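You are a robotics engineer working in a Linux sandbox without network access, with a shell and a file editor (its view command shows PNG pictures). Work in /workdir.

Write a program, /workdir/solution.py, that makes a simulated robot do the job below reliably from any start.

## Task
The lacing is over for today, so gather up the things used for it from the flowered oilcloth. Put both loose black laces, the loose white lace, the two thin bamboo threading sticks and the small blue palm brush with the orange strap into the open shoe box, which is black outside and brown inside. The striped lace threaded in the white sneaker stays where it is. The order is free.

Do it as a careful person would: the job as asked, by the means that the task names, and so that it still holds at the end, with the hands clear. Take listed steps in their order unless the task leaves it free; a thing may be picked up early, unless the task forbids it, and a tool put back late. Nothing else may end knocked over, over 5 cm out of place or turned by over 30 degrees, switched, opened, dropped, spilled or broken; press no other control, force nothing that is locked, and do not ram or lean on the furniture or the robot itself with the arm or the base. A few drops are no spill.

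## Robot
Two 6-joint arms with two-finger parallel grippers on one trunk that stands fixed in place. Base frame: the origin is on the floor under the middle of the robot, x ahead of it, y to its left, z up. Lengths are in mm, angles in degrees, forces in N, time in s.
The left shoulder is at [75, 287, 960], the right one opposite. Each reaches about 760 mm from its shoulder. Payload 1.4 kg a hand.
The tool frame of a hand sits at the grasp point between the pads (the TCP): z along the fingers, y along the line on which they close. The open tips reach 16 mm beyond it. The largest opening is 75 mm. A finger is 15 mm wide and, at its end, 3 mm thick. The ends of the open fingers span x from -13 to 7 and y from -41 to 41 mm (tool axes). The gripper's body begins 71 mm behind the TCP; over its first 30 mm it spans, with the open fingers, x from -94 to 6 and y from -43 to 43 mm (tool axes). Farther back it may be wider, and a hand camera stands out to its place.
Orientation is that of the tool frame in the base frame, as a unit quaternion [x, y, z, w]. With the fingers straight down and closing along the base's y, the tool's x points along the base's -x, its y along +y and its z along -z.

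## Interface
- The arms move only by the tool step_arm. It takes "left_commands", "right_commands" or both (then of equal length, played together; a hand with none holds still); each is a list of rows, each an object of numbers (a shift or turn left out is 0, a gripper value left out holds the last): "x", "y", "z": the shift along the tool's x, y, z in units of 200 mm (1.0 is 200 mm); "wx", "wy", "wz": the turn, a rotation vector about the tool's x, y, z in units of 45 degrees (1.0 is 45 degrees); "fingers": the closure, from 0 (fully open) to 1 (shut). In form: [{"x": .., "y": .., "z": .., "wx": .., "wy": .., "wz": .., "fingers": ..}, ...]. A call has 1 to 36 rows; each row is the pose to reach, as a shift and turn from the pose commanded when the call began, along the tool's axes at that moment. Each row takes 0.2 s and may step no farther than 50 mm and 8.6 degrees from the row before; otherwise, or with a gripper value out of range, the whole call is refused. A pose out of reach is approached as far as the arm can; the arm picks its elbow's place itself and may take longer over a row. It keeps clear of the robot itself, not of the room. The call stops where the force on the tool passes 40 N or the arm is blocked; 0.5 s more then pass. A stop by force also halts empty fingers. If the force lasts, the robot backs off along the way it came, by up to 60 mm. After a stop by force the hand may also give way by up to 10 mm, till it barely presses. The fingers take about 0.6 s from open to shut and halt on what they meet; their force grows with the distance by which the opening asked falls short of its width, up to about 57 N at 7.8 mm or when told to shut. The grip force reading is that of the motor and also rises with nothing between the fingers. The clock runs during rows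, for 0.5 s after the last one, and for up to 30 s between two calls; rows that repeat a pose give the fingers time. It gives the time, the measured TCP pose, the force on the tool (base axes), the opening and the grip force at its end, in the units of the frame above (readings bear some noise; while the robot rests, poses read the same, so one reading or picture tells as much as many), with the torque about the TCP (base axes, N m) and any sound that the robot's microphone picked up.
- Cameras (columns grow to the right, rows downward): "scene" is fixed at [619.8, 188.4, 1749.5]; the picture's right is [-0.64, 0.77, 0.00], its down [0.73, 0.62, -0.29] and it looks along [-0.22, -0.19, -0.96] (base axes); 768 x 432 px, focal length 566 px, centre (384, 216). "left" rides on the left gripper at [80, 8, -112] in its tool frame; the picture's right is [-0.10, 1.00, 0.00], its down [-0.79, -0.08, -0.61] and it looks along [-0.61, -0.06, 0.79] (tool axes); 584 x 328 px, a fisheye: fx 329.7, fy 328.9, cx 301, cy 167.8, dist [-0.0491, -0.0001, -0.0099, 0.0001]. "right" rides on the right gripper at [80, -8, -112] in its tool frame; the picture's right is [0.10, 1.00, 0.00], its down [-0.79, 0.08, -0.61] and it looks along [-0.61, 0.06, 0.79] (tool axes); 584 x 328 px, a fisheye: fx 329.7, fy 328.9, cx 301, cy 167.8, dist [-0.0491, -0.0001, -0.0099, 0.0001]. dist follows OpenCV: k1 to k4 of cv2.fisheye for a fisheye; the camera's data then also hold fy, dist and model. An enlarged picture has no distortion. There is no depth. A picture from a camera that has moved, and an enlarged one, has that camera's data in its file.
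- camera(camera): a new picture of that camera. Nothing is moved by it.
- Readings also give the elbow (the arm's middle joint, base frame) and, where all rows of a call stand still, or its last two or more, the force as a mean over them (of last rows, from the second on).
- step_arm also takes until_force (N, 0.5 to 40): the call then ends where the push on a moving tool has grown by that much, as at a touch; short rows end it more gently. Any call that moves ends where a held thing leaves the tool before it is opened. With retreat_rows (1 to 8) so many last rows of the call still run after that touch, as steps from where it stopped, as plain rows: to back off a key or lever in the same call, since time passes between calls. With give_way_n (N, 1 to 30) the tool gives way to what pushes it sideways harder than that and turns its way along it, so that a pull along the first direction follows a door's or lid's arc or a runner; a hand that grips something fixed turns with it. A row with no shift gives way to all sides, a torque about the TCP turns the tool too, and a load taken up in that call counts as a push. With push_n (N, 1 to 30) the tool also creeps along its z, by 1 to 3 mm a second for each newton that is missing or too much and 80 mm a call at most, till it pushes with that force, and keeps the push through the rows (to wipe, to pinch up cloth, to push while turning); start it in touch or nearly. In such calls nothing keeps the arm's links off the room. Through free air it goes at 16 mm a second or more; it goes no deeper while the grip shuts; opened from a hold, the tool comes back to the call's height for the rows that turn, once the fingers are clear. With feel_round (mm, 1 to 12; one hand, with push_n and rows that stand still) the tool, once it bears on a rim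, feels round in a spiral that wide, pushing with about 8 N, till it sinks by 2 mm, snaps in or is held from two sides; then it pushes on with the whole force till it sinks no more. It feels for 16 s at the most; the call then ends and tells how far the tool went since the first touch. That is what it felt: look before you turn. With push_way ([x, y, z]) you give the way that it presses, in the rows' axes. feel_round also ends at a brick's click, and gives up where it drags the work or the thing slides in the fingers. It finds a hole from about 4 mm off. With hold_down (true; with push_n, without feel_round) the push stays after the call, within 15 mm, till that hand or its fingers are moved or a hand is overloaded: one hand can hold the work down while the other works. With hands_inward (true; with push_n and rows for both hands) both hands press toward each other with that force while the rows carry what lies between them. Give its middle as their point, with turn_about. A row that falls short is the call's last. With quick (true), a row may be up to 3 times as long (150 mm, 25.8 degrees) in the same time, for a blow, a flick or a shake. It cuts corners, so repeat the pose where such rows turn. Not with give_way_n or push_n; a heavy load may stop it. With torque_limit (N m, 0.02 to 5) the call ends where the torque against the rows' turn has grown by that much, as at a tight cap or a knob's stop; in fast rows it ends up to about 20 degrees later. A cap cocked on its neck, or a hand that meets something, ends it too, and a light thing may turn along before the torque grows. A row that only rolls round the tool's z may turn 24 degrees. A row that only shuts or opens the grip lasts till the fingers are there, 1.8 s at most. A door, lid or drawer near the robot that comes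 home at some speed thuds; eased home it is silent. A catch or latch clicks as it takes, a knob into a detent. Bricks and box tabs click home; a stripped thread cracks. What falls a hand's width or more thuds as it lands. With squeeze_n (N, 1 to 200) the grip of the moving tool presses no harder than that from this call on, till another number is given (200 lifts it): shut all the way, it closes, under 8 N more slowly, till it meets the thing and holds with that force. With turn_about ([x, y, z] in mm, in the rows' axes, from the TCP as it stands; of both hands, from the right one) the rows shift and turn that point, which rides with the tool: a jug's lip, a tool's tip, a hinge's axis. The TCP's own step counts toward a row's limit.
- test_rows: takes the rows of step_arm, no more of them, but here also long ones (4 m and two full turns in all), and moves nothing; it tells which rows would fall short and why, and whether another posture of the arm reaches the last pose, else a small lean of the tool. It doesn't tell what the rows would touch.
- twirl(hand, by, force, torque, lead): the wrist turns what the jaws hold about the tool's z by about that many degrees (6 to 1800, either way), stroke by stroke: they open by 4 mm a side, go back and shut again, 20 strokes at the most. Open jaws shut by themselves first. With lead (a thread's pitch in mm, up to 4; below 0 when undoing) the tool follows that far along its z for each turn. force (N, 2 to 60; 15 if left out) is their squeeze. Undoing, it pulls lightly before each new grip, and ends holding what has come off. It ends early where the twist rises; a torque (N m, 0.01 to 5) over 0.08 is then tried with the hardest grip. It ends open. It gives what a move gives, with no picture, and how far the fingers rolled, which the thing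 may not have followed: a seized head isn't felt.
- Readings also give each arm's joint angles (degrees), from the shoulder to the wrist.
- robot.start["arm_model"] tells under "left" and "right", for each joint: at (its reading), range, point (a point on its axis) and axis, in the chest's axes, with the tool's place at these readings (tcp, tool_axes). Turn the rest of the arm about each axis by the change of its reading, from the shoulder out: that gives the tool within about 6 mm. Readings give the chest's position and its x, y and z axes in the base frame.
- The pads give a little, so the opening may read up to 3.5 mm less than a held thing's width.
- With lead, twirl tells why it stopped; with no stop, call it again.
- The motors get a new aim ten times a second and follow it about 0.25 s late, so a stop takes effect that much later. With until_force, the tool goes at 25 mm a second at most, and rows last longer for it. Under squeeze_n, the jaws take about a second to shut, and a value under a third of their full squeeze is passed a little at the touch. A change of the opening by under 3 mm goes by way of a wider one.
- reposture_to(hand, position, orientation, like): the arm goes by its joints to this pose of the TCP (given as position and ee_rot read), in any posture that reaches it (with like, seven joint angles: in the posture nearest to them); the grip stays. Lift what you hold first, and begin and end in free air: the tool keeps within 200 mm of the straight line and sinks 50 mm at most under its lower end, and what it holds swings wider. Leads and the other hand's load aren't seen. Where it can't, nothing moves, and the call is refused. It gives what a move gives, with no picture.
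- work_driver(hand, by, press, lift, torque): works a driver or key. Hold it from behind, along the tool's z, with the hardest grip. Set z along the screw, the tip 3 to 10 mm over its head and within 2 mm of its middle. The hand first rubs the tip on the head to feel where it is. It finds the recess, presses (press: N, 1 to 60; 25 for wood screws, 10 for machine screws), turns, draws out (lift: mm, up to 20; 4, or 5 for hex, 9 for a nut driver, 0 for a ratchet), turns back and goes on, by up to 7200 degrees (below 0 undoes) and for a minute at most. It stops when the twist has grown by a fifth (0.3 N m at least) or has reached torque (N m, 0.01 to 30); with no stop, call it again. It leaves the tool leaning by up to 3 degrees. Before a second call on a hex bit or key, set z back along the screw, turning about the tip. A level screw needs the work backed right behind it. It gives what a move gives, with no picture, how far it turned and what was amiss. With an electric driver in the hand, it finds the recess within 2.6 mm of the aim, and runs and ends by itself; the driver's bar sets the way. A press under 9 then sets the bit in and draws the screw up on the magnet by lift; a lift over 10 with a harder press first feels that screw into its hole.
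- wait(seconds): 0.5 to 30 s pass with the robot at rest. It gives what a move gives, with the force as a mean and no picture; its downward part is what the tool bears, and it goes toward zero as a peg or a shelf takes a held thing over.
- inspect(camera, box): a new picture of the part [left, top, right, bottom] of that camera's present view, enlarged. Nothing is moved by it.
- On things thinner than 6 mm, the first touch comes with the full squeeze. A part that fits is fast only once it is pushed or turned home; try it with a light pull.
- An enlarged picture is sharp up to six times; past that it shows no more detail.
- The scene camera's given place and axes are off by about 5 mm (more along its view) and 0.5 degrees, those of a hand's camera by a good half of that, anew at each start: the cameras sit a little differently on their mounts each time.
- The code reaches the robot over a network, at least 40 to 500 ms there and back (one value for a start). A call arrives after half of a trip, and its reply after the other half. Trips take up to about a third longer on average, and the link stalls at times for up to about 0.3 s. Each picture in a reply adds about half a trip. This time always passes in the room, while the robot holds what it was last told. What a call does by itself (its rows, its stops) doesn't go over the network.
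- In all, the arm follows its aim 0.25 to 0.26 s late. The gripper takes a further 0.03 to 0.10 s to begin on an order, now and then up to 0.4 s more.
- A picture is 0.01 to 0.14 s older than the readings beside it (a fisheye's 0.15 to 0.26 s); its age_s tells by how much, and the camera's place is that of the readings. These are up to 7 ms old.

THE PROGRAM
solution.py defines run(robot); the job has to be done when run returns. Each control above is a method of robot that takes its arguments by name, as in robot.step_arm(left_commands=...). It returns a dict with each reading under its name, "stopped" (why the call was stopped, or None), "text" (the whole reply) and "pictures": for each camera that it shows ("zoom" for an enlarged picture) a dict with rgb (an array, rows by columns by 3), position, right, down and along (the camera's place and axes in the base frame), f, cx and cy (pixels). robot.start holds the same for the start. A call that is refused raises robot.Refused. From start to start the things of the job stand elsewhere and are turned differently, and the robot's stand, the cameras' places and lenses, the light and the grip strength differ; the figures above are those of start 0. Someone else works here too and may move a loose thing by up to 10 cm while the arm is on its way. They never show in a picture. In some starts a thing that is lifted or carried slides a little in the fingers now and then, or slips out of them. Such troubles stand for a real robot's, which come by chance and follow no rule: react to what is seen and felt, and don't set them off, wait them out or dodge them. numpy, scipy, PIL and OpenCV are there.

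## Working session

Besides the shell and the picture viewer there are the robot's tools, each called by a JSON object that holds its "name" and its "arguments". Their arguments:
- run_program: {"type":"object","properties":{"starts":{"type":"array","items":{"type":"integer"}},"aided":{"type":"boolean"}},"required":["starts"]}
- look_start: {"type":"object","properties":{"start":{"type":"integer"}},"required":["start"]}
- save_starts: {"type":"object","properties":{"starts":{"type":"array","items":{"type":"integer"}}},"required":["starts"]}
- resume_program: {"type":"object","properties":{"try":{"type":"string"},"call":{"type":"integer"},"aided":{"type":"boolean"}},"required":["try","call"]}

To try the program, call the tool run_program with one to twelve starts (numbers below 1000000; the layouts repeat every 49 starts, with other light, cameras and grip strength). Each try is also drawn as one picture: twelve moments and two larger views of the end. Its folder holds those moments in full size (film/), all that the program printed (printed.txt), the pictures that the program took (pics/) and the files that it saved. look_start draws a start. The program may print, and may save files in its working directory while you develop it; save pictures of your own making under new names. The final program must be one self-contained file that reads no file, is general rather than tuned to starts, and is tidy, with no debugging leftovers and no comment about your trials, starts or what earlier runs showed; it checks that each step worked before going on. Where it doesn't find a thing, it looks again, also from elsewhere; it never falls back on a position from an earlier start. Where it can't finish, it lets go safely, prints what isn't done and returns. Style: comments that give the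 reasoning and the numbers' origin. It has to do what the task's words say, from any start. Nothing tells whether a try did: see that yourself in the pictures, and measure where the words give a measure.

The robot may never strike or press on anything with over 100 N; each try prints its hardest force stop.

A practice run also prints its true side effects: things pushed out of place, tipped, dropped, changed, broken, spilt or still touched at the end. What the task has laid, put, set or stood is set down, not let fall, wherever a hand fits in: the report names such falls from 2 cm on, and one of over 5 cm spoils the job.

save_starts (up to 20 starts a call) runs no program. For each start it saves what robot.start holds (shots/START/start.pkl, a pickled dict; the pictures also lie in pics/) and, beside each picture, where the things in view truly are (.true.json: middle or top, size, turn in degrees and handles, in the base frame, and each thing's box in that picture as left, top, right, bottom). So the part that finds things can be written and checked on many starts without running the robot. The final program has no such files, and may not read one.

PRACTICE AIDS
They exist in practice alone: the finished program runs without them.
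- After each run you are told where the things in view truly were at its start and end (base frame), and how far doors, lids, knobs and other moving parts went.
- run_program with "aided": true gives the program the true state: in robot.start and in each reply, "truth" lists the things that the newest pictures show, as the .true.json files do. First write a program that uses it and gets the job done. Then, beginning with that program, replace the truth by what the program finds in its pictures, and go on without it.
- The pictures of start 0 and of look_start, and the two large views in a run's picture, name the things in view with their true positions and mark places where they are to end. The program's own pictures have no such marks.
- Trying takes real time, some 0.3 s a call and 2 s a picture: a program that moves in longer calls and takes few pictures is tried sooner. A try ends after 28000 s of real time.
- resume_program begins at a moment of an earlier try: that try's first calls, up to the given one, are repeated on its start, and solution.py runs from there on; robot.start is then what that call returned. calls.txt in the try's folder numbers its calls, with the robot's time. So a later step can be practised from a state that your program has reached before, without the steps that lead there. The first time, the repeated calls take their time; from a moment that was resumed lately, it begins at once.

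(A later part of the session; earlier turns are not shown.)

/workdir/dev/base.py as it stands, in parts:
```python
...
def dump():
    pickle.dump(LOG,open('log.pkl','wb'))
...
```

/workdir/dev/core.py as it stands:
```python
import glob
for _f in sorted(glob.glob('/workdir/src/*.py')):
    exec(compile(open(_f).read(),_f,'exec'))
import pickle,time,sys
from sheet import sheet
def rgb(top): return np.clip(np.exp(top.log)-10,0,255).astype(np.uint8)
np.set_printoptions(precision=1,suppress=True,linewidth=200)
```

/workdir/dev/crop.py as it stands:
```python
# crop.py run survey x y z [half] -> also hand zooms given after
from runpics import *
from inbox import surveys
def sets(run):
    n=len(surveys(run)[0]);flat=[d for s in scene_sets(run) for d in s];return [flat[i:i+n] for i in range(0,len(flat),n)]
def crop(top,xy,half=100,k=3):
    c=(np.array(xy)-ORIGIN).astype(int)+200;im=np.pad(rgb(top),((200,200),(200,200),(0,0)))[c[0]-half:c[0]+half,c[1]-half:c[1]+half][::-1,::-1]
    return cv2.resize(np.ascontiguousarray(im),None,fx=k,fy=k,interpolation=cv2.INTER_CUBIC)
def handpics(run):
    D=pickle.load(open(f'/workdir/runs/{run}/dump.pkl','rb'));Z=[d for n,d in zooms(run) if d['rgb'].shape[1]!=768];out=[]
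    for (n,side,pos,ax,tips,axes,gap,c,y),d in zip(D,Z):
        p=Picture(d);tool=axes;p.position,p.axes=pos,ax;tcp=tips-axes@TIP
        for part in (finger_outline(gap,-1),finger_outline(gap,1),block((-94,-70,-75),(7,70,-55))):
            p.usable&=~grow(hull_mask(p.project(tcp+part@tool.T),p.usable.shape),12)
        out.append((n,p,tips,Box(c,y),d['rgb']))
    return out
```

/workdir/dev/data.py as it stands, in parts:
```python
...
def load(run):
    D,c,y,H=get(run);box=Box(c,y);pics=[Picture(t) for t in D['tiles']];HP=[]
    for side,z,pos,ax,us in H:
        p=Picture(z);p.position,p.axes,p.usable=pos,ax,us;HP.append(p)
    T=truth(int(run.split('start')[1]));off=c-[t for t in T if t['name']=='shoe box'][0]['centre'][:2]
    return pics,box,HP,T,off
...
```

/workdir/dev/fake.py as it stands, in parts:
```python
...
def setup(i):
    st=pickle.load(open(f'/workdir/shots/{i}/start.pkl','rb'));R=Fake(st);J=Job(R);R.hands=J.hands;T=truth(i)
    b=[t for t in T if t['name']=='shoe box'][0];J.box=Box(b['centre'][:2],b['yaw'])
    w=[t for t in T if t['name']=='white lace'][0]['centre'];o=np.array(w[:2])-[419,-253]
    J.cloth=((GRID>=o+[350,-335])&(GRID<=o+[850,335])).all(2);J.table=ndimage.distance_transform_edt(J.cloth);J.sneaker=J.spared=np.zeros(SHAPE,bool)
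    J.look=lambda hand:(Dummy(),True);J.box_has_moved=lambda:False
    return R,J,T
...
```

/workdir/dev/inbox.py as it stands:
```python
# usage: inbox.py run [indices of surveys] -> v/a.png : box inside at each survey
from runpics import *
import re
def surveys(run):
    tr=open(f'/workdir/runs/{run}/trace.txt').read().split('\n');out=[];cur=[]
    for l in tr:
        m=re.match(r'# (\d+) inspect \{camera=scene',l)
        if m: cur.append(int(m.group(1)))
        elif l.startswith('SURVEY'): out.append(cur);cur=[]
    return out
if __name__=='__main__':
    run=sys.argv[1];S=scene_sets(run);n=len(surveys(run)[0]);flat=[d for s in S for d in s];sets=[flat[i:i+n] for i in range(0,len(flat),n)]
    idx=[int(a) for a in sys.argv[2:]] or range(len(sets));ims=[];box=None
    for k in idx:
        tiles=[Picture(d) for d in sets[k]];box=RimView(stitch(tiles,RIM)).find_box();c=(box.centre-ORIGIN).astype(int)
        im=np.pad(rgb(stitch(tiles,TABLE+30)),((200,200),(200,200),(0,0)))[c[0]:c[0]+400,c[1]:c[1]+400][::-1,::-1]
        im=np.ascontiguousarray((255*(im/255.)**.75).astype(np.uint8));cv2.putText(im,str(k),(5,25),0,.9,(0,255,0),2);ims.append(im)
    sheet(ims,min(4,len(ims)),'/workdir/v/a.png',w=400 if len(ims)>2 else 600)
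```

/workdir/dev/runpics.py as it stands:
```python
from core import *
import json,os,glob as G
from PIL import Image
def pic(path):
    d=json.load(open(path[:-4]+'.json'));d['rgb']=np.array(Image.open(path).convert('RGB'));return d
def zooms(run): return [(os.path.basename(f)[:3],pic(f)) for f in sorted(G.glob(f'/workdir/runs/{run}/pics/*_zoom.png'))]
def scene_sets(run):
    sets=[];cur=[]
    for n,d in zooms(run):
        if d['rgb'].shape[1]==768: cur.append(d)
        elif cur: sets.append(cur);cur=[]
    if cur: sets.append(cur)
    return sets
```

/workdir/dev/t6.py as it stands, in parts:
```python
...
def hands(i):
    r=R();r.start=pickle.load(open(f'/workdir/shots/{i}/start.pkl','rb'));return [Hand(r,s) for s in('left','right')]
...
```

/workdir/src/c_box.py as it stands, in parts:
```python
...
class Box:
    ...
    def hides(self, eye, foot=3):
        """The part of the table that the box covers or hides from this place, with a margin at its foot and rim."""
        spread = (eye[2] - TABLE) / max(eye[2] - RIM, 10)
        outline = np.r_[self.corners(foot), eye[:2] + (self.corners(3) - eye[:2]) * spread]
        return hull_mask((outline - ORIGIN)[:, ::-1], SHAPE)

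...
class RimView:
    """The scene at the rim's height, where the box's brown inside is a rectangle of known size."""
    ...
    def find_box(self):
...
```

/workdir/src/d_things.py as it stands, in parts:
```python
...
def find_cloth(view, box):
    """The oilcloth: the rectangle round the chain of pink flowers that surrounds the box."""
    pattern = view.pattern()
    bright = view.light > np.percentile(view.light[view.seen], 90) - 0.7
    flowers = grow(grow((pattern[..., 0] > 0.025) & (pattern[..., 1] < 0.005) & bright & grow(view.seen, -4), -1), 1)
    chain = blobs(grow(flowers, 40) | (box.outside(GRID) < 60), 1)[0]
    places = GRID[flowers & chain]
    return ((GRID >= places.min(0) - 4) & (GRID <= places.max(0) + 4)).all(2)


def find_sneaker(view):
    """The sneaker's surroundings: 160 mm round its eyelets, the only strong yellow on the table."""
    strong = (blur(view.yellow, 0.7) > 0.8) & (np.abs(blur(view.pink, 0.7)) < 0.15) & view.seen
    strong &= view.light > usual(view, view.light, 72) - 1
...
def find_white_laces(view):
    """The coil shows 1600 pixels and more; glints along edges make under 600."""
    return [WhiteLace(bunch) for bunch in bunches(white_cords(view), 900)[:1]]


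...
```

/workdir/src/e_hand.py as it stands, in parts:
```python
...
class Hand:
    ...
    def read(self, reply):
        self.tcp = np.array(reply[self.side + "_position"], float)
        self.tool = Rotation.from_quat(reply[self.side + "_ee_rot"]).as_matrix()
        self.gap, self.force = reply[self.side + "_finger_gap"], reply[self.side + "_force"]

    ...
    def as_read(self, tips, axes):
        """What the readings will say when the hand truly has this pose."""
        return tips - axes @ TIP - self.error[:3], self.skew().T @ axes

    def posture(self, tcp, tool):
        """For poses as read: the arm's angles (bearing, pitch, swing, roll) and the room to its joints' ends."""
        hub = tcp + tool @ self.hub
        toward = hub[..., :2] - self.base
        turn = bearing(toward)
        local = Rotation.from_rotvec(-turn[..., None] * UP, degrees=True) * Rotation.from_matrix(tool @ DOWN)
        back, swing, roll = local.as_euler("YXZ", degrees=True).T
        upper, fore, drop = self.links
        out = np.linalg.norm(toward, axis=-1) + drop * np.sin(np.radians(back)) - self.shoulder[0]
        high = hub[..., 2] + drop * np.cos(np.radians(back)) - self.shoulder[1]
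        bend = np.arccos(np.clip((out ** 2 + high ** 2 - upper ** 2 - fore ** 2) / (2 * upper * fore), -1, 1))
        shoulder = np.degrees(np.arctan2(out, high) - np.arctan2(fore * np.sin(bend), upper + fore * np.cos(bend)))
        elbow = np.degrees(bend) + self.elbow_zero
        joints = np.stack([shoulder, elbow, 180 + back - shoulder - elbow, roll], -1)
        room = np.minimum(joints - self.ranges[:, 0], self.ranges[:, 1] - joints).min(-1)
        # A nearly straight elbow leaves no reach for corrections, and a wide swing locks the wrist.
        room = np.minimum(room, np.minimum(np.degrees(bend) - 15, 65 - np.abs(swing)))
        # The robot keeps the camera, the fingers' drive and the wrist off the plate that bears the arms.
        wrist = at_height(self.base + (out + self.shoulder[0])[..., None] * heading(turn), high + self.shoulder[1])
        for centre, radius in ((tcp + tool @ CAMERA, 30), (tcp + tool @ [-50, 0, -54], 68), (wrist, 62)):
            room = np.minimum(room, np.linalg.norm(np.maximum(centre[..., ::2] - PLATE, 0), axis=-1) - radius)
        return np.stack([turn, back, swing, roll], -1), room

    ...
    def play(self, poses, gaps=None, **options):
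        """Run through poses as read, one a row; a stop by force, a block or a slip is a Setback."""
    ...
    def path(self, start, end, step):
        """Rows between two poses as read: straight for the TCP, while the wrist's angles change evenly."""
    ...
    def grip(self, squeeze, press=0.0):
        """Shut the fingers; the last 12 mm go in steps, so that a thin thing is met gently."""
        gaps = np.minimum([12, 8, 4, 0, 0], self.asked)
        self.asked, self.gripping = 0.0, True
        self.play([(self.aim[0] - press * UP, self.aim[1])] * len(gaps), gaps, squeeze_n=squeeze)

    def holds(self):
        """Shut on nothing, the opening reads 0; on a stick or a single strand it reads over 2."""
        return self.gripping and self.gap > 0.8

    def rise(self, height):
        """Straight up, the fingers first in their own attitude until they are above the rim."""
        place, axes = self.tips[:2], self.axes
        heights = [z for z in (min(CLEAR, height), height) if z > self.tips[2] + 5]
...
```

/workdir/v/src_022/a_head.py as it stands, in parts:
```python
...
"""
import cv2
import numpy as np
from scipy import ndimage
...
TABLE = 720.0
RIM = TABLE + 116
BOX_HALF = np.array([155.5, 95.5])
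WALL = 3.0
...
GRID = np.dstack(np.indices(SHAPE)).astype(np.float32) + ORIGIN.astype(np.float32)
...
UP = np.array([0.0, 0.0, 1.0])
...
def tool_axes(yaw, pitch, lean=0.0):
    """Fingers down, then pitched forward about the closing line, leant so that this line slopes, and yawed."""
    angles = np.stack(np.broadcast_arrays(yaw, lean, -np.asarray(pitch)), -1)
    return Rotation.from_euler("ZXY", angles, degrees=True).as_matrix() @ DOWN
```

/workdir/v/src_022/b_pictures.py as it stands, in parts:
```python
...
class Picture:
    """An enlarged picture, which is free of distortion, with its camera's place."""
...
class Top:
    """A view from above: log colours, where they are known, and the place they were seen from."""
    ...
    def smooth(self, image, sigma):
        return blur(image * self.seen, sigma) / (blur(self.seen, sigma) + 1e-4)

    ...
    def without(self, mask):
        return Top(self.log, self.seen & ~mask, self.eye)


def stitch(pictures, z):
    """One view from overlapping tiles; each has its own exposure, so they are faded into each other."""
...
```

View /workdir/v/a.png

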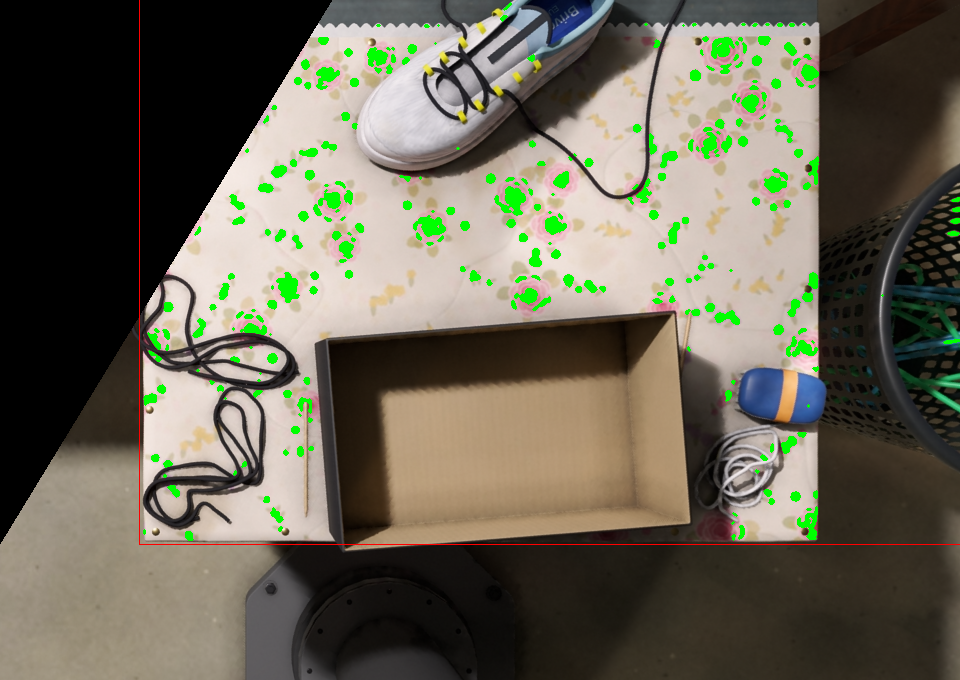

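```bash
cd /workdir/dev; cat > views.py <<'E'
# cache of first-survey views: views() -> {run: (Top at table without box, box)}
from crop import *
import glob as G
def views(pats=('018_*','019_*','022_*','023_*')):
    f='/workdir/v/views.pkl';C=pickle.load(open(f,'rb')) if os.path.exists(f) else {};n=len(C)
    runs=[os.path.basename(r) for p in pats for r in sorted(G.glob('/workdir/runs/'+p))]
    for run in runs:
        if run in C: continue
        tiles=[Picture(d) for d in sets(run)[0]];b=RimView(stitch(tiles,RIM)).find_box();v=stitch(tiles,TABLE)
        C[run]=(v.log.astype(np.float16),v.seen,v.eye,b.centre,b.yaw)
    if len(C)>n: pickle.dump(C,open(f,'wb'))
    for run in runs:
        log,seen,eye,c,y=C[run];b=Box(c,y);yield run,Top(log.astype(np.float32),seen,eye).without(b.hides(eye)),b
E
cat > t28.py <<'E'
from views import *
for run,view,b in views():
    cl=find_cloth(view,b);lo,hi=GRID[cl].min(0),GRID[cl].max(0)
    ws=find_white_laces(view.without(~cl));w=ws[0].middle if ws else np.zeros(2)
    print(run,lo,hi,'size',hi-lo,'rel white',lo-w,hi-w)
E
time python3 t28.py
```

```text
018_start1 [ 290. -390.] [811. 296.] size [521. 686.] rel white [-74.1 -94.6] [446.9 591.4]
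018_start13 [ 240. -378.] [795. 306.] size [555. 684.] rel white [-73.2 -88.1] [481.8 595.9]
018_start15 [ 231. -328.] [733. 362.] size [502. 690.] rel white [-74.9 -90.5] [427.1 599.5]
018_start17 [ 344. -344.] [845. 340.] size [501. 684.] rel white [-73.4 -87.3] [427.6 596.7]
018_start21 [ 287. -344.] [813. 348.] size [526. 692.] rel white [-72.6 -88.7] [453.4 603.3]
018_start3 [ 334. -390.] [842. 288.] size [508. 678.] rel white [-72.7 -88.2] [435.3 589.8]
018_start34 [ 336. -271.] [849. 424.] size [513. 695.] rel white [-78.4 -83. ] [434.6 612. ]
018_start8 [ 336. -338.] [849. 345.] size [513. 683.] rel white [-77.7 -86. ] [435.3 597. ]
019_start10 [ 335. -344.] [846. 344.] size [511. 688.] rel white [-77.1 -87.3] [433.9 600.7]
019_start12 [ 240. -302.] [767. 385.] size [527. 687.] rel white [-74.9 -88.7] [452.1 598.3]
019_start14 [ 243. -398.] [767. 283.] size [524. 681.] rel white [-73.9 -83.3] [450.1 597.7]
019_start18 [ 310. -381.] [833. 306.] size [523. 687.] rel white [-73.4 -86.5] [449.6 600.5]
019_start19 [ 245. -343.] [767. 336.] size [522. 679.] rel white [-74.1 -83.9] [447.9 595.1]
019_start20 [ 287. -389.] [812. 299.] size [525. 688.] rel white [-74.5 -85.4] [450.5 602.6]
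019_start22 [ 279. -330.] [804. 357.] size [525. 687.] rel white [-78.7 -86.3] [446.3 600.7]
019_start23 [ 345. -345.] [779. 348.] size [434. 693.] rel white [-79.7 -88.3] [354.3 604.7]
019_start24 [ 244. -398.] [812. 299.] size [568. 697.] rel white [-76.9 -84.7] [491.1 612.3]
019_start32 [ 351. -336.] [849. 351.] size [498. 687.] rel white [-75.5 -84. ] [422.5 603. ]
019_start6 [ 294. -354.] [818. 336.] size [524. 690.] rel white [-77.4 -89.6] [446.6 600.4]
019_start9 [ 337. -385.] [846. 301.] size [509. 686.] rel white [-76.  -86.4] [433.  599.6]
022_start12 [ 240. -302.] [767. 385.] size [527. 687.] rel white [-74.9 -88.7] [452.1 598.3]
022_start22 [ 279. -330.] [804. 357.] size [525. 687.] rel white [-78.7 -86.3] [446.3 600.7]
022_start25 [ 298. -354.] [832. 336.] size [534. 690.] rel white [-74. -89.] [460. 601.]
022_start26 [ 288. -322.] [812. 368.] size [524. 690.] rel white [-77.9 -84. ] [446.1 606. ]
022_start27 [ 305. -342.] [825. 332.] size [520. 674.] rel white [-71.8 -88.3] [448.2 585.7]
022_start29 [ 297. -300.] [835. 385.] size [538. 685.] rel white [-70.2 -87.6] [467.8 597.4]
022_start30 [ 293. -338.] [828. 341.] size [535. 679.] rel white [-78.7 -82.8] [456.3 596.2]
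022_start31 [ 242. -344.] [786. 340.] size [544. 684.] rel white [-72.9 -80.9] [471.1 603.1]
022_start32 [ 351. -336.] [849. 351.] size [498. 687.] rel white [-75.5 -84. ] [422.5 603. ]
022_start33 [ 237. -388.] [793. 297.] size [556. 685.] rel white [-76.3 -81.9] [479.7 603.1]
022_start35 [ 298. -334.] [821. 347.] size [523. 681.] rel white [-73.4 -84.8] [449.6 596.2]
022_start36 [ 243. -388.] [768. 302.] size [525. 690.] rel white [-75.9 -84.6] [449.1 605.4]
023_start23 [ 345. -345.] [779. 348.] size [434. 693.] rel white [-79.7 -88.3] [354.3 604.7]
023_start25 [ 298. -354.] [832. 336.] size [534. 690.] rel white [-74. -89.] [460. 601.]
023_start37 [ 253. -393.] [781. 301.] size [528. 694.] rel white [-78.3 -84.8] [449.7 609.2]
023_start38 [ 291. -332.] [666. 358.] size [375. 690.] rel white [-80.2 -86.7] [294.8 603.3]
023_start39 [ 341. -339.] [849. 340.] size [508. 679.] rel white [-75.  -84.3] [433.  594.7]
023_start49 [ 337. -342.] [846. 336.] size [509. 678.] rel white [-75.  -85.2] [434.  592.8]
023_start51 [ 288. -336.] [810. 351.] size [522. 687.] rel white [-75.  -90.3] [447.  596.7]
023_start53 [ 305. -480.] [849. 340.] size [544. 820.] rel white [ -74.  -222.3] [470.  597.7]
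023_start54 [ 300. -387.] [839. 292.] size [539. 679.] rel white [-72.8 -89.2] [466.2 589.8]
023_start56 [ 340. -342.] [849. 351.] size [509. 693.] rel white [-81.  -84.4] [428.  608.6]
023_start60 [ 345. -289.] [849. 396.] size [504. 685.] rel white [-72.3 -86.1] [431.7 598.9]
023_start65 [ 341. -323.] [848. 354.] size [507. 677.] rel white [-73.7 -87. ] [433.3 590. ]
real	1m39.222s
user	1m34.349s
sys	0m3.796s
```

```bash
cd /workdir; grep -n -B7 -A8 '^! .*passed its limit' runs/023_start37/trace.txt | grep -v inspect | cut -c1-190 | head -30; grep -n 'FETCH' runs/023_start37/trace.txt | cut -c1-250; echo; grep -n -B16 -A4 "SETBACK.*in the right" runs/023_start54/trace.txt | grep -v inspect | cut -c1-190 | head -30
```

```text
478-# 308 t=466.4 l 1 d [-0.5 -0.2  2.7] -> (345.9 102.8 738) F (-4.6 2.3 2.7) gap 18 0.1 
479-# 309 t=467.1 l 1 d [-1.1 -0.5  2.9] -> (348.5 101.1 735.4) F (-3 1.7 1.8) gap 18 0.1 
480-# 310 t=467.9 l 1 d [0.2 0.3 2.5] -> (348.8 101.5 735.3) F (-3.5 0.7 3.3) gap 18 0.1 
481-# 311 t=468.6 l 1 d [0.5 0.4 2.4] -> (348.9 101.6 735.3) F (-3.3 2.5 3.7) gap 18 0.2 
482-# 312 t=469.4 l 1 d [0.5 0.4 2.4] -> (348.8 101.5 735.2) F (-3.6 1.6 7.3) gap 18 0 
483-  down True [360.4  90.  719.8] [360.7  89.4 720. ] 716.2
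484-# 313 t=470.9 l 5 d [0. 0. 0.] -> (353.4 100.9 737.2) F (0.4 0 -0.4) gap 0 24.9 {squeeze_n=20}
485:! 313 stopped in row 4 (left hand): the force on the tool passed its limit at 40 N (the readings are from after the stop); the commanded pose is now the measured one (stopped in row 4 (l
486-~ l [0. 0. 0.] [0. 0. 0.] at [353.4 100.9 737.2]
487-SETBACK the left arm stopped: stopped in row 4 (left hand): the force on the tool passed its limit at 40 N (the readings are from after the stop); the commanded pose is now the measured 
488-# 314 t=474.7 l 16 d [ -37.5  -25.7 -173.4] -> (349.1 102.4 910.7) F (-1.5 0.6 -2.3) gap 0 24.2 
489-~ l [-4.3  1.5 -5.7] [ 0.8  1.4 -0. ] at [349.1 102.4 910.7]
490-# 315 t=480.3 l 25 d [ 147.7  313.9 -181.3] -> (179 436.3 1018.5) F (-0.6 -1.7 -3.2) gap 0 24.5 
491-~ l [-1.  -1.1  2.6] [ 0.7  0.6 -0.1] at [ 179.   436.3 1018.5]
13:FETCH blue palm brush [ 554.3 -330.1] {hand=right tips=[ 554.4 -330.2  720. ] gap=75 cost=7 yaw=11.2 pitch=10 lean=0 floor=721.04} None
92:FETCH bamboo stick [ 335.6 -230.5] {hand=right tips=[ 335.6 -230.5  720. ] gap=18 cost=0 yaw=14.24 pitch=0 lean=0 floor=720} None
175:FETCH white lace [ 331.8 -307.2] {hand=right tips=[ 333.8 -307.7  720. ] gap=75 cost=20.32 yaw=345 pitch=0 lean=0 floor=720} None
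257:FETCH black lace [316.4 225. ] {hand=left tips=[323.4 221.  720. ] gap=75 cost=41.73 yaw=330 pitch=0 lean=0 floor=720} None
348:FETCH black lace [451.9 210.2] {hand=left tips=[456.4 219.3 720. ] gap=75 cost=62.5 yaw=75 pitch=0 lean=0 floor=720} None
449:FETCH bamboo stick [360.7  89.4] {hand=left tips=[360.7  89.4 720. ] gap=18 cost=40.5 yaw=-2.94 pitch=15 lean=-10 floor=723.61} None
500:FETCH bamboo stick [359.8  91.9] {hand=left tips=[347.8  92.6 720. ] gap=18 cost=42.5 yaw=356.85 pitch=20 lean=-7.5 floor=723.6} None

43-SURVEY box [420.8 -36.1] 179.44
44-  things ((blue palm brush [ 573.9 -323.2] 3629 True 85 0) (white lace [ 373.6 -295.5] 1568 True 0 0) (black lace [490.  210.4] 4028 True 0 0) (black lace [368.9 227. ] 3362 True 0 0) (ba
45-FETCH blue palm brush [ 573.9 -323.2] {hand=right tips=[ 574.1 -323.2  720. ] gap=75 cost=0 yaw=265.1 pitch=0 lean=0 floor=720} None
46-# 28 t=62.6 r 30 d [-160.4  344.8  155.4] -> (573.7 -334.1 923.5) F (-8.9 0.1 -3.2) gap 75 0.1 
47-~ r [ 5.  -2.2  2.1] [-0.5 -1.8  0. ] at [ 573.7 -334.1  923.5]
48-# 29 t=64.2 r 5 d [-1.  -2.2 29.9] -> (567.9 -333.1 895.1) F (-3.2 1.2 -0.9) gap 75 0 
49-~ r [-1.4 -1.1  3.7] [-0.  -0.4  0. ] at [ 567.9 -333.1  895.1]
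51-  located [-4.4  8.2 -8.7 -0.7  3.6  1.7] tips [ 563.7 -323.7  870.5]
52-# 31 t=66.2 r 2 d [ 1.6  9.8 10.1] -> (607.1 -335.9 890.8) F (-13.9 1.3 -4.5) gap 75 0.1 
53:SETBACK something is in the right hand's way
54-# 32 t=67.8 r 5 d [ -0.8  28.9 -41.9] -> (607.2 -335.5 921.9) F (10.1 -1.6 2.9) gap 75 0.1 
55-~ r [ 1.2  0.3 -3.5] [-0.   0.3 -0.1] at [ 607.2 -335.5  921.9]
56-# 33 t=74.3 r 29 d [-143.7 -361.1 -198.7] -> (194.5 -437.6 1025.2) F (1.3 -1.1 1.5) gap 75 0 
57-~ r [ 1.4 -0.7  0.6] [-0.3  0.1 -0.2] at [ 194.5 -437.6 1025.2]
```

```bash
cd /workdir/dev; sed -n '27,34p' ../runs/023_start54/calls.txt | cut -c1-600; cat > t29.py <<'E'
from fake import *
R,J,T=setup(5);h=J.hands[1]
print(h.links,h.base,h.shoulder,h.ranges,h.elbow_zero,h.hub)
import inspect
src=open('/workdir/src/e_hand.py').read()
a=src.index('    def posture');b=src.index('        room = np.minimum(joints')
import textwrap
exec(textwrap.dedent(src[a:b])+'    return joints,np.degrees(bend)\n')
for err in (np.zeros(6),np.array([-4.4,8.2,-8.7,-0.7,3.6,1.7])):
    h.error=err
    for z in (871,861,800,720):
        p=h.as_read(np.array([574.1,-323.2,z]),tool_axes(265.1,0));print(p[0],posture(h,*p),h.posture(*p)[1])
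E
python3 t29.py; sed -n '20,42p' ../runs/023_start54/trace.txt | grep -v 'inspect\|^#' | cut -c1-200; sed -n '66,90p' ../runs/023_start54/trace.txt | grep -v 'inspect' | cut -c1-200
```

```text
27 46.8 s inspect
28 62.6 s step_arm
29 64.2 s step_arm
30 64.4 s inspect
31 66.2 s step_arm
32 67.8 s step_arm
33 74.3 s step_arm
34 74.4 s inspect
(np.float64(264.02927867946767), np.float64(252.22012211558376), np.float64(74.06540287400006)) [  59.9 -300. ] (np.float64(19.94617757867408), np.float64(960.1)) [[ -88.  118.]
 [   2.  175.]
 [ -88.   88.]
 [-118.  118.]] 13.782254918488746 [ -44.     0.1 -166.2]
[ 574.  -324.2  887. ] (array([ 71.3,  13.8,  94.9, -87.3]), np.float64(0.0)) -15.0
[ 574.  -324.2  877. ] (array([ 72.4,  13.8,  93.8, -87.3]), np.float64(0.0)) -15.0
[ 574.  -324.2  816. ] (array([ 66.9,  38.5,  74.5, -87.3]), np.float64(24.76759770041247)) 9.76759770041247
[ 574.  -324.2  736. ] (array([ 72.1,  46.6,  61.3, -87.3]), np.float64(32.80319819877853)) 17.80319819877853
[ 578.4 -332.4  895.7] (array([ 66.5,  21.3,  88.7, -87.8]), np.float64(7.489112481478488)) -7.510887518521512
[ 578.4 -332.4  885.7] (array([ 63.9,  28.8,  83.8, -87.8]), np.float64(14.982751534495637)) -0.017248465504362542
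[ 578.4 -332.4  824.7] (array([ 62.1,  46.3,  68.2, -87.8]), np.float64(32.522583201068564)) 17.522583201068564
[ 578.4 -332.4  744.7] (array([ 67.7,  53.7,  55.1, -87.8]), np.float64(39.933339105517554)) 24.933339105517554
  box 0.77 (0.88 [-1.  -2.9])
~ r [ 2.5 -0.2  7.1] [-0.3 -0.9  0.3] at [ 504.6 -352.2  842.9]
  located [ 5.2  7.8 -4.3 -1.2  3.5  1.9] tips [ 503.1 -344.4  805.5]
  located [ 4.7  7.8 -4.4 -1.5  3.5  1.7] tips [ 508.6 -344.6  773.5]
SETBACK the blue palm brush has been moved
~ r [-3.5  0.1 -8.6] [ 0.1  1.1 -0.1] at [ 500.4 -351.3  912.8]
~ r [ 0.8 -1.7  1.4] [-0.6  0.   0.3] at [ 184.8 -438.2 1021.8]
FETCH white lace [ 373.9 -295.4] {hand=right tips=[ 376.6 -294.6  720. ] gap=75 cost=19.44 yaw=330 pitch=0 lean=0 floor=720} None
# 40 t=89.0 r 19 d [ -8.6 223.4 115.3] -> (379 -304 925.6) F (-3.1 -0.1 -1.1) gap 75 0.1 
~ r [-2.9 -0.7 -0.1] [ 0.   0.1 -0.1] at [ 379.  -304.   925.6]
# 41 t=90.7 r 5 d [ 1.4 -1.3 29.9] -> (383.1 -304.3 900.8) F (0.3 0.1 1.7) gap 75 0 
~ r [ 1.2 -1.   5.1] [-0.1 -0.6 -0.1] at [ 383.1 -304.3  900.8]
  located [ 1.2  6.5 -5.8 -1.3  3.2  1.7] tips [ 383.8 -297.5  879. ]
# 43 t=92.6 r 2 d [ 8.  -2.1 17.6] -> (375.6 -302.9 881.6) F (-0.2 -0.1 1.9) gap 75 0 
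# 44 camera {camera=scene}
  box 0.74 (0.88 [-1.4 -2.9])
# 45 t=94.5 r 4 d [ 1.4 -0.7 49.8] -> (378.4 -301.3 832.9) F (1.2 -0.7 2.8) gap 75 0.1 
~ r [ 2.7 -1.9  5. ] [-0.4 -0.7 -0.1] at [ 378.4 -301.3  832.9]
  located [ 2.2  5.7 -4.6 -1.3  3.2  1.7] tips [ 379.7 -295.1  812.3]
# 47 t=97.1 r 4 d [ 3.8 -3.2 42.1] -> (374.9 -301.1 789.1) F (-2.4 -0.6 2.1) gap 75 0.1 
~ r [ 2.2 -2.1  3.5] [-0.4 -0.3 -0.1] at [ 374.9 -301.1  789.1]
  located [ 2.6  6.  -4.2 -1.3  3.2  1.7] tips [ 376.5 -294.6  768.9]
# 49 t=99.4 r 3 d [ 0.6 -1.4 28.8] -> (376 -299.6 760.4) F (-2.3 -0.8 3.4) gap 75 0.1 
# 50 t=100.3 r 1 d [ 0.1 -1.9 -0.1] -> (375 -301.1 759.6) F (-1.5 1.4 0.6) gap 75 0 
# 51 t=101.1 r 1 d [ 0.1 -0.2  2.5] -> (374.4 -301.1 757.9) F (-0.6 0.8 2.5) gap 75 0 
# 52 t=102.0 r 1 d [-0.2  0.   2.5] -> (373.6 -301.1 754.8) F (-1.1 0.3 2.2) gap 75 0 
# 53 t=102.8 r 1 d [-0.5  0.2  2.5] -> (373.8 -301 752.6) F (-0.8 -0.2 1.1) gap 75 0.2 
# 54 t=103.7 r 1 d [-0.5  0.1  2.5] -> (373.4 -300.8 749.2) F (-0.8 -0.1 2.1) gap 75 0.1 
# 55 t=104.5 r 1 d [-0.7  0.2  2.5] -> (372.8 -301 746.4) F (-4.2 1.2 3.6) gap 75 0 
```

```bash
cd /workdir; (cd dev; python3 fake.py $(seq 0 2 38) > ../v/fake_old.txt 2>&1); python3 - <<'E'
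def sub(f,a,b):
    s=open(f).read(); assert s.count(a)==1,(f,a,s.count(a)); open(f,'w').write(s.replace(a,b))
sub('src/a_head.py','import cv2\n','from contextlib import suppress\n\nimport cv2\n')
sub('src/e_hand.py','''        """Shut the fingers; the last 12 mm go in steps, so that a thin thing is met gently."""
        gaps = np.minimum([12, 8, 4, 0, 0], self.asked)
        self.asked, self.gripping = 0.0, True
        self.play([(self.aim[0] - press * UP, self.aim[1])] * len(gaps), gaps, squeeze_n=squeeze)
''','''        """Shut the fingers; the last 12 mm go in steps, so that a thin thing is met gently.

        Strands that give way between them stop the call as a slip does, so it is repeated. Whatever
        happened, it is the opening that tells whether something is held.
        """
        for _ in range(3):
            gaps = np.minimum([12, 8, 4, 0, 0], self.asked)
            self.asked, self.gripping = 0.0, True
            with suppress(Setback):
                self.play([(self.aim[0] - press * UP, self.aim[1])] * len(gaps), gaps, squeeze_n=squeeze)
                return
''')
sub('src/e_hand.py','''        # A nearly straight elbow leaves no reach for corrections, and a wide swing locks the wrist.
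        room = np.minimum(room, np.minimum(np.degrees(bend) - 15, 65 - np.abs(swing)))
''','''        # Corrections need 20 mm of spare reach, which counts as 5 degrees; and a wide swing locks the wrist.
        room = np.minimum(room, np.minimum(0.4 * (upper + fore - np.hypot(out, high)) - 3, 65 - np.abs(swing)))
''')
sub('src/d_things.py','''    bright = view.light > np.percentile(view.light[view.seen], 90) - 0.7
''','''    bright = view.smooth(view.light, 4) > np.percentile(view.light[view.seen], 90) - 0.7
''')
sub('src/d_things.py','''    places = GRID[flowers & chain]
''','''    places = GRID[flowers & chain]
    # Pink things beside the table may lengthen the chain, so only the fullest stretch of the cloth's size counts.
    for axis, size in enumerate(CLOTH_SIZE):
        values = np.sort(places[:, axis])
        low = values[np.argmax(np.searchsorted(values, values + size) - np.arange(len(values)))]
        places = places[(places[:, axis] >= low) & (places[:, axis] < low + size)]
''')
sub('src/a_head.py','''RIM = TABLE + 116
''','''CLOTH_SIZE = (530, 690)
RIM = TABLE + 116
''')
E
cd dev; (python3 fake.py $(seq 0 2 38) > ../v/fake_new.txt 2>&1 &) ; python3 t28.py | cut -c1-120
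```

```text
018_start1 [ 290. -390.] [811. 296.] size [521. 686.] rel white [-74.1 -94.6] [446.9 591.4]
018_start13 [ 240. -376.] [761. 306.] size [521. 682.] rel white [-73.2 -86.1] [447.8 595.9]
018_start15 [ 231. -327.] [733. 362.] size [502. 689.] rel white [-74.9 -89.5] [427.1 599.5]
018_start17 [ 346. -343.] [845. 340.] size [499. 683.] rel white [-71.4 -86.3] [427.6 596.7]
018_start21 [ 287. -344.] [813. 349.] size [526. 693.] rel white [-72.6 -88.7] [453.4 604.3]
018_start3 [ 336. -389.] [842. 288.] size [506. 677.] rel white [-70.5 -87.2] [435.5 589.8]
018_start34 [ 334. -269.] [849. 424.] size [515. 693.] rel white [-80.4 -81. ] [434.6 612. ]
018_start8 [ 336. -338.] [849. 345.] size [513. 683.] rel white [-77.7 -86. ] [435.3 597. ]
019_start10 [ 335. -341.] [846. 344.] size [511. 685.] rel white [-77.1 -84.3] [433.9 600.7]
019_start12 [ 241. -302.] [769. 385.] size [528. 687.] rel white [-73.9 -88.7] [454.1 598.3]
019_start14 [ 244. -397.] [767. 283.] size [523. 680.] rel white [-72.9 -82.3] [450.1 597.7]
019_start18 [ 312. -378.] [833. 306.] size [521. 684.] rel white [-71.4 -83.5] [449.6 600.5]
019_start19 [ 245. -342.] [767. 336.] size [522. 678.] rel white [-74.1 -82.9] [447.9 595.1]
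019_start20 [ 288. -388.] [812. 299.] size [524. 687.] rel white [-73.5 -84.4] [450.5 602.6]
019_start22 [ 279. -330.] [804. 358.] size [525. 688.] rel white [-78.7 -86.3] [446.3 601.7]
019_start23 [ 344. -345.] [779. 348.] size [435. 693.] rel white [-80.7 -88.3] [354.3 604.7]
019_start24 [ 244. -397.] [781. 300.] size [537. 697.] rel white [-76.9 -83.7] [460.1 613.3]
019_start32 [ 349. -334.] [849. 352.] size [500. 686.] rel white [-77.5 -82. ] [422.5 604. ]
019_start6 [ 294. -355.] [818. 336.] size [524. 691.] rel white [-77.4 -90.6] [446.6 600.4]
019_start9 [ 337. -383.] [846. 301.] size [509. 684.] rel white [-76.  -84.4] [433.  599.6]
022_start12 [ 241. -302.] [769. 385.] size [528. 687.] rel white [-73.9 -88.7] [454.1 598.3]
022_start22 [ 279. -330.] [804. 358.] size [525. 688.] rel white [-78.7 -86.3] [446.3 601.7]
022_start25 [ 297. -350.] [832. 336.] size [535. 686.] rel white [-75. -85.] [460. 601.]
022_start26 [ 287. -322.] [812. 368.] size [525. 690.] rel white [-78.9 -84. ] [446.1 606. ]
022_start27 [ 305. -342.] [825. 332.] size [520. 674.] rel white [-71.8 -88.3] [448.2 585.7]
022_start29 [ 296. -299.] [833. 385.] size [537. 684.] rel white [-71.2 -86.6] [465.8 597.4]
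022_start30 [ 291. -337.] [828. 341.] size [537. 678.] rel white [-80.7 -81.8] [456.3 596.2]
022_start31 [ 244. -344.] [781. 340.] size [537. 684.] rel white [-70.9 -80.9] [466.1 603.1]
022_start32 [ 349. -334.] [849. 352.] size [500. 686.] rel white [-77.5 -82. ] [422.5 604. ]
022_start33 [ 236. -385.] [757. 297.] size [521. 682.] rel white [-77.3 -78.9] [443.7 603.1]
022_start35 [ 299. -332.] [820. 347.] size [521. 679.] rel white [-72.4 -82.8] [448.6 596.2]
022_start36 [ 243. -388.] [768. 302.] size [525. 690.] rel white [-75.9 -84.6] [449.1 605.4]
023_start23 [ 344. -345.] [779. 348.] size [435. 693.] rel white [-80.7 -88.3] [354.3 604.7]
023_start25 [ 297. -350.] [832. 336.] size [535. 686.] rel white [-75. -85.] [460. 601.]
023_start37 [ 253. -390.] [784. 301.] size [531. 691.] rel white [-78.3 -81.8] [452.7 609.2]
023_start38 [ 291. -332.] [666. 358.] size [375. 690.] rel white [-80.2 -86.7] [294.8 603.3]
023_start39 [ 340. -339.] [849. 339.] size [509. 678.] rel white [-76.  -84.3] [433.  593.7]
023_start49 [ 337. -341.] [846. 336.] size [509. 677.] rel white [-75.  -84.2] [434.  592.8]
023_start51 [ 288. -336.] [810. 351.] size [522. 687.] rel white [-75.  -90.3] [447.  596.7]
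023_start53 [ 304. -342.] [838. 340.] size [534. 682.] rel white [-75.  -84.3] [459.  597.7]
023_start54 [ 301. -387.] [838. 291.] size [537. 678.] rel white [-71.8 -89.2] [465.2 588.8]
023_start56 [ 340. -339.] [849. 351.] size [509. 690.] rel white [-81.  -81.4] [428.  608.6]
023_start60 [ 345. -289.] [849. 396.] size [504. 685.] rel white [-72.3 -86.1] [431.7 598.9]
023_start65 [ 340. -323.] [848. 356.] size [508. 679.] rel white [-74.7 -87. ] [433.3 592. ]
```

```bash
cd /workdir; sleep 120; wc -l v/fake_old.txt v/fake_new.txt; for f in old new; do echo $f RAKE $(grep -o RAKE v/fake_$f.txt | wc -l) SETBACK $(grep -o SETBACK v/fake_$f.txt | wc -l) ROOM $(grep -o ROOM v/fake_$f.txt | wc -l); done; diff <(sed 's/| tails.*//; s/ >c[0-9]* z[0-9]*//g' v/fake_old.txt) <(sed 's/| tails.*//; s/ >c[0-9]* z[0-9]*//g' v/fake_new.txt) | cut -c1-170 | head -40
```

```text
  20 v/fake_old.txt
  20 v/fake_new.txt
  40 total
old RAKE 5 SETBACK 0 ROOM 0
new RAKE 5 SETBACK 0 ROOM 0
1,5c1,5
<  0 | blue  c14 p-20 l0 | black c38 p0 l0 top1236 | black c38 p0 l0 top1236 | bambo c0 p0 l0 | short c13 p-10 l0 
<  2 | blue  c4 p5 l0 | black c38 p0 l0 top1236 | black c38 p0 l0 top1236 | bambo RAKE | short c0 p0 l0 
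<  4 | blue  c0 p0 l0 | black c38 p0 l0 top1236 | black c38 p0 l0 top1236 | bambo c10 p-5 l0 | short RAKE 
<  6 | blue  c0 p0 l0 | black c38 p0 l0 top1236 | black c38 p0 l0 top1236 | bambo c0 p0 l0 | short c21 p-30 l0 
<  8 | blue  c4 p-5 l0 | black c38 p0 l0 top1236 | black c38 p0 l0 top1236 | bambo c28 p40 l0 | short c8 p0 l-2 
---
>  0 | blue  c14 p-20 l0 | black c38 p0 l0 top1176 | black c38 p0 l0 top1176 | bambo c0 p0 l0 | short c13 p-10 l0 
>  2 | blue  c7 p10 l0 | black c38 p0 l0 top1236 | black c38 p0 l0 top1236 | bambo RAKE | short c0 p0 l0 
>  4 | blue  c0 p0 l0 | black c38 p0 l0 top1216 | black c38 p0 l0 top1216 | bambo c10 p-5 l0 | short RAKE 
>  6 | blue  c0 p0 l0 | black c38 p0 l0 top1236 | black c38 p0 l0 top1236 | bambo c0 p0 l0 | short c28 p40 l0 
>  8 | blue  c7 p-10 l0 | black c38 p0 l0 top1236 | black c38 p0 l0 top1236 | bambo c28 p40 l0 | short c8 p0 l-2 
7,8c7,8
< 12 | blue  c8 p0 l2 | black c38 p0 l0 top1236 | black c38 p0 l0 top1236 | bambo c0 p0 l0 | short c36 p20 l-8 
< 14 | blue  c0 p0 l0 | black c38 p0 l0 top1236 | black c38 p0 l0 top1236 | bambo c0 p0 l0 | short c0 p0 l0 
---
> 12 | blue  c15 p0 l5 | black c38 p0 l0 top1236 | black c38 p0 l0 top1236 | bambo c0 p0 l0 | short c36 p20 l-8 
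> 14 | blue  c0 p0 l0 | black c38 p0 l0 top1216 | black c38 p0 l0 top1216 | bambo c0 p0 l0 | short c0 p0 l0 
10c10
< 18 | blue  c0 p0 l0 | black c38 p0 l0 top1236 | black c38 p0 l0 top1236 | bambo c0 p0 l0 | short c0 p0 l0 
---
> 18 | blue  c4 p-5 l0 | black c38 p0 l0 top1236 | black c38 p0 l0 top1236 | bambo c0 p0 l0 | short c0 p0 l0 
16,19c16,19
< 30 | blue  c7 p10 l0 | black c38 p0 l0 top1236 | black c38 p0 l0 top1236 | bambo c0 p0 l0 | short RAKE 
< 32 | blue  c34 p-5 l-10 | black c38 p0 l0 top1236 | black c38 p0 l0 top1236 | bambo c26 p15 l5 | short c0 p0 l0 
< 34 | blue  c48 p40 l2 | black c38 p0 l0 top1216 | black c38 p0 l0 top1216 | bambo c10 p15 l0 | short c40 p40 l0 
< 36 | blue  c0 p0 l0 | black c38 p0 l0 top1236 | black c38 p0 l0 top1236 | bambo c0 p0 l0 | short c0 p0 l0 
---
> 30 | blue  c10 p15 l0 | black c38 p0 l0 top1216 | black c38 p0 l0 top1216 | bambo c0 p0 l0 | short RAKE 
> 32 | blue  c41 p-5 l-12 | black c38 p0 l0 top1196 | black c38 p0 l0 top1196 | bambo c26 p15 l5 | short c0 p0 l0 
> 34 | blue  c52 p40 l0 | black c38 p0 l0 top1196 | black c38 p0 l0 top1196 | bambo c10 p15 l0 | short c40 p40 l0 
> 36 | blue  c0 p0 l0 | black c38 p0 l0 top1216 | black c38 p0 l0 top1216 | bambo c0 p0 l0 | short c0 p0 l0 
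```

```bash
cd /workdir; python3 - <<'E'
def sub(f,a,b):
    s=open(f).read(); assert s.count(a)==1,(f,a,s.count(a)); open(f,'w').write(s.replace(a,b))
sub('src/e_hand.py','''        # Corrections need 20 mm of spare reach, which counts as 5 degrees; and a wide swing locks the wrist.
        room = np.minimum(room, np.minimum(0.4 * (upper + fore - np.hypot(out, high)) - 3, 65 - np.abs(swing)))
''','''        # Corrections need 20 mm of spare reach, which takes an elbow bent by 32 degrees; that counts as 5.
        room = np.minimum(room, np.interp(np.degrees(bend), [0, 18, 32, 90], [-15, 3, 5, 60]))
        room = np.minimum(room, 65 - np.abs(swing))  # a wider swing locks the wrist
''')
E
cd dev; python3 fake.py 0 4 32 34 2>&1 | cut -c1-200;  python3 build.py x_log.py; python3 ends.py 023
```

```text
 0 | blue  c14 p-20 l0 >c56 z725 | black c38 p0 l0 >c23 z724 top1196 | black c38 p0 l0 >c31 z724 top1196 | bambo c0 p0 l0 >c49 z728 | short c13 p-10 l0 >c41 z726 | tails 34 39 31 v+, 34 24 - v+, 72 - 
 4 | blue  c0 p0 l0 >c0 z723 | black c38 p0 l0 >c25 z724 top1236 | black c38 p0 l0 >c33 z724 top1236 | bambo c10 p-5 l0 >c92 z727 | short RAKE | tails 28 24 24 v+, 35 57 38 v+, 24 24 24 v+, 31 34 39 v
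32 | blue  c41 p-5 l-12 >c27 z724 | black c38 p0 l0 >c47 z724 top1216 | black c38 p0 l0 >c55 z724 top1216 | bambo c26 p15 l5 >c72 z730 | short c0 p0 l0 >c67 z729 | tails 28 24 28 v+, 24 24 - v+, - - 7
34 | blue  c52 p40 l0 >c33 z727 | black c38 p0 l0 >c20 z724 top1216 | black c38 p0 l0 >c28 z724 top1196 | bambo c10 p15 l0 >c111 z731 | short c40 p40 l0 >c136 z730 | tails 39 39 28 v+, 24 24 - v+, 68 
```

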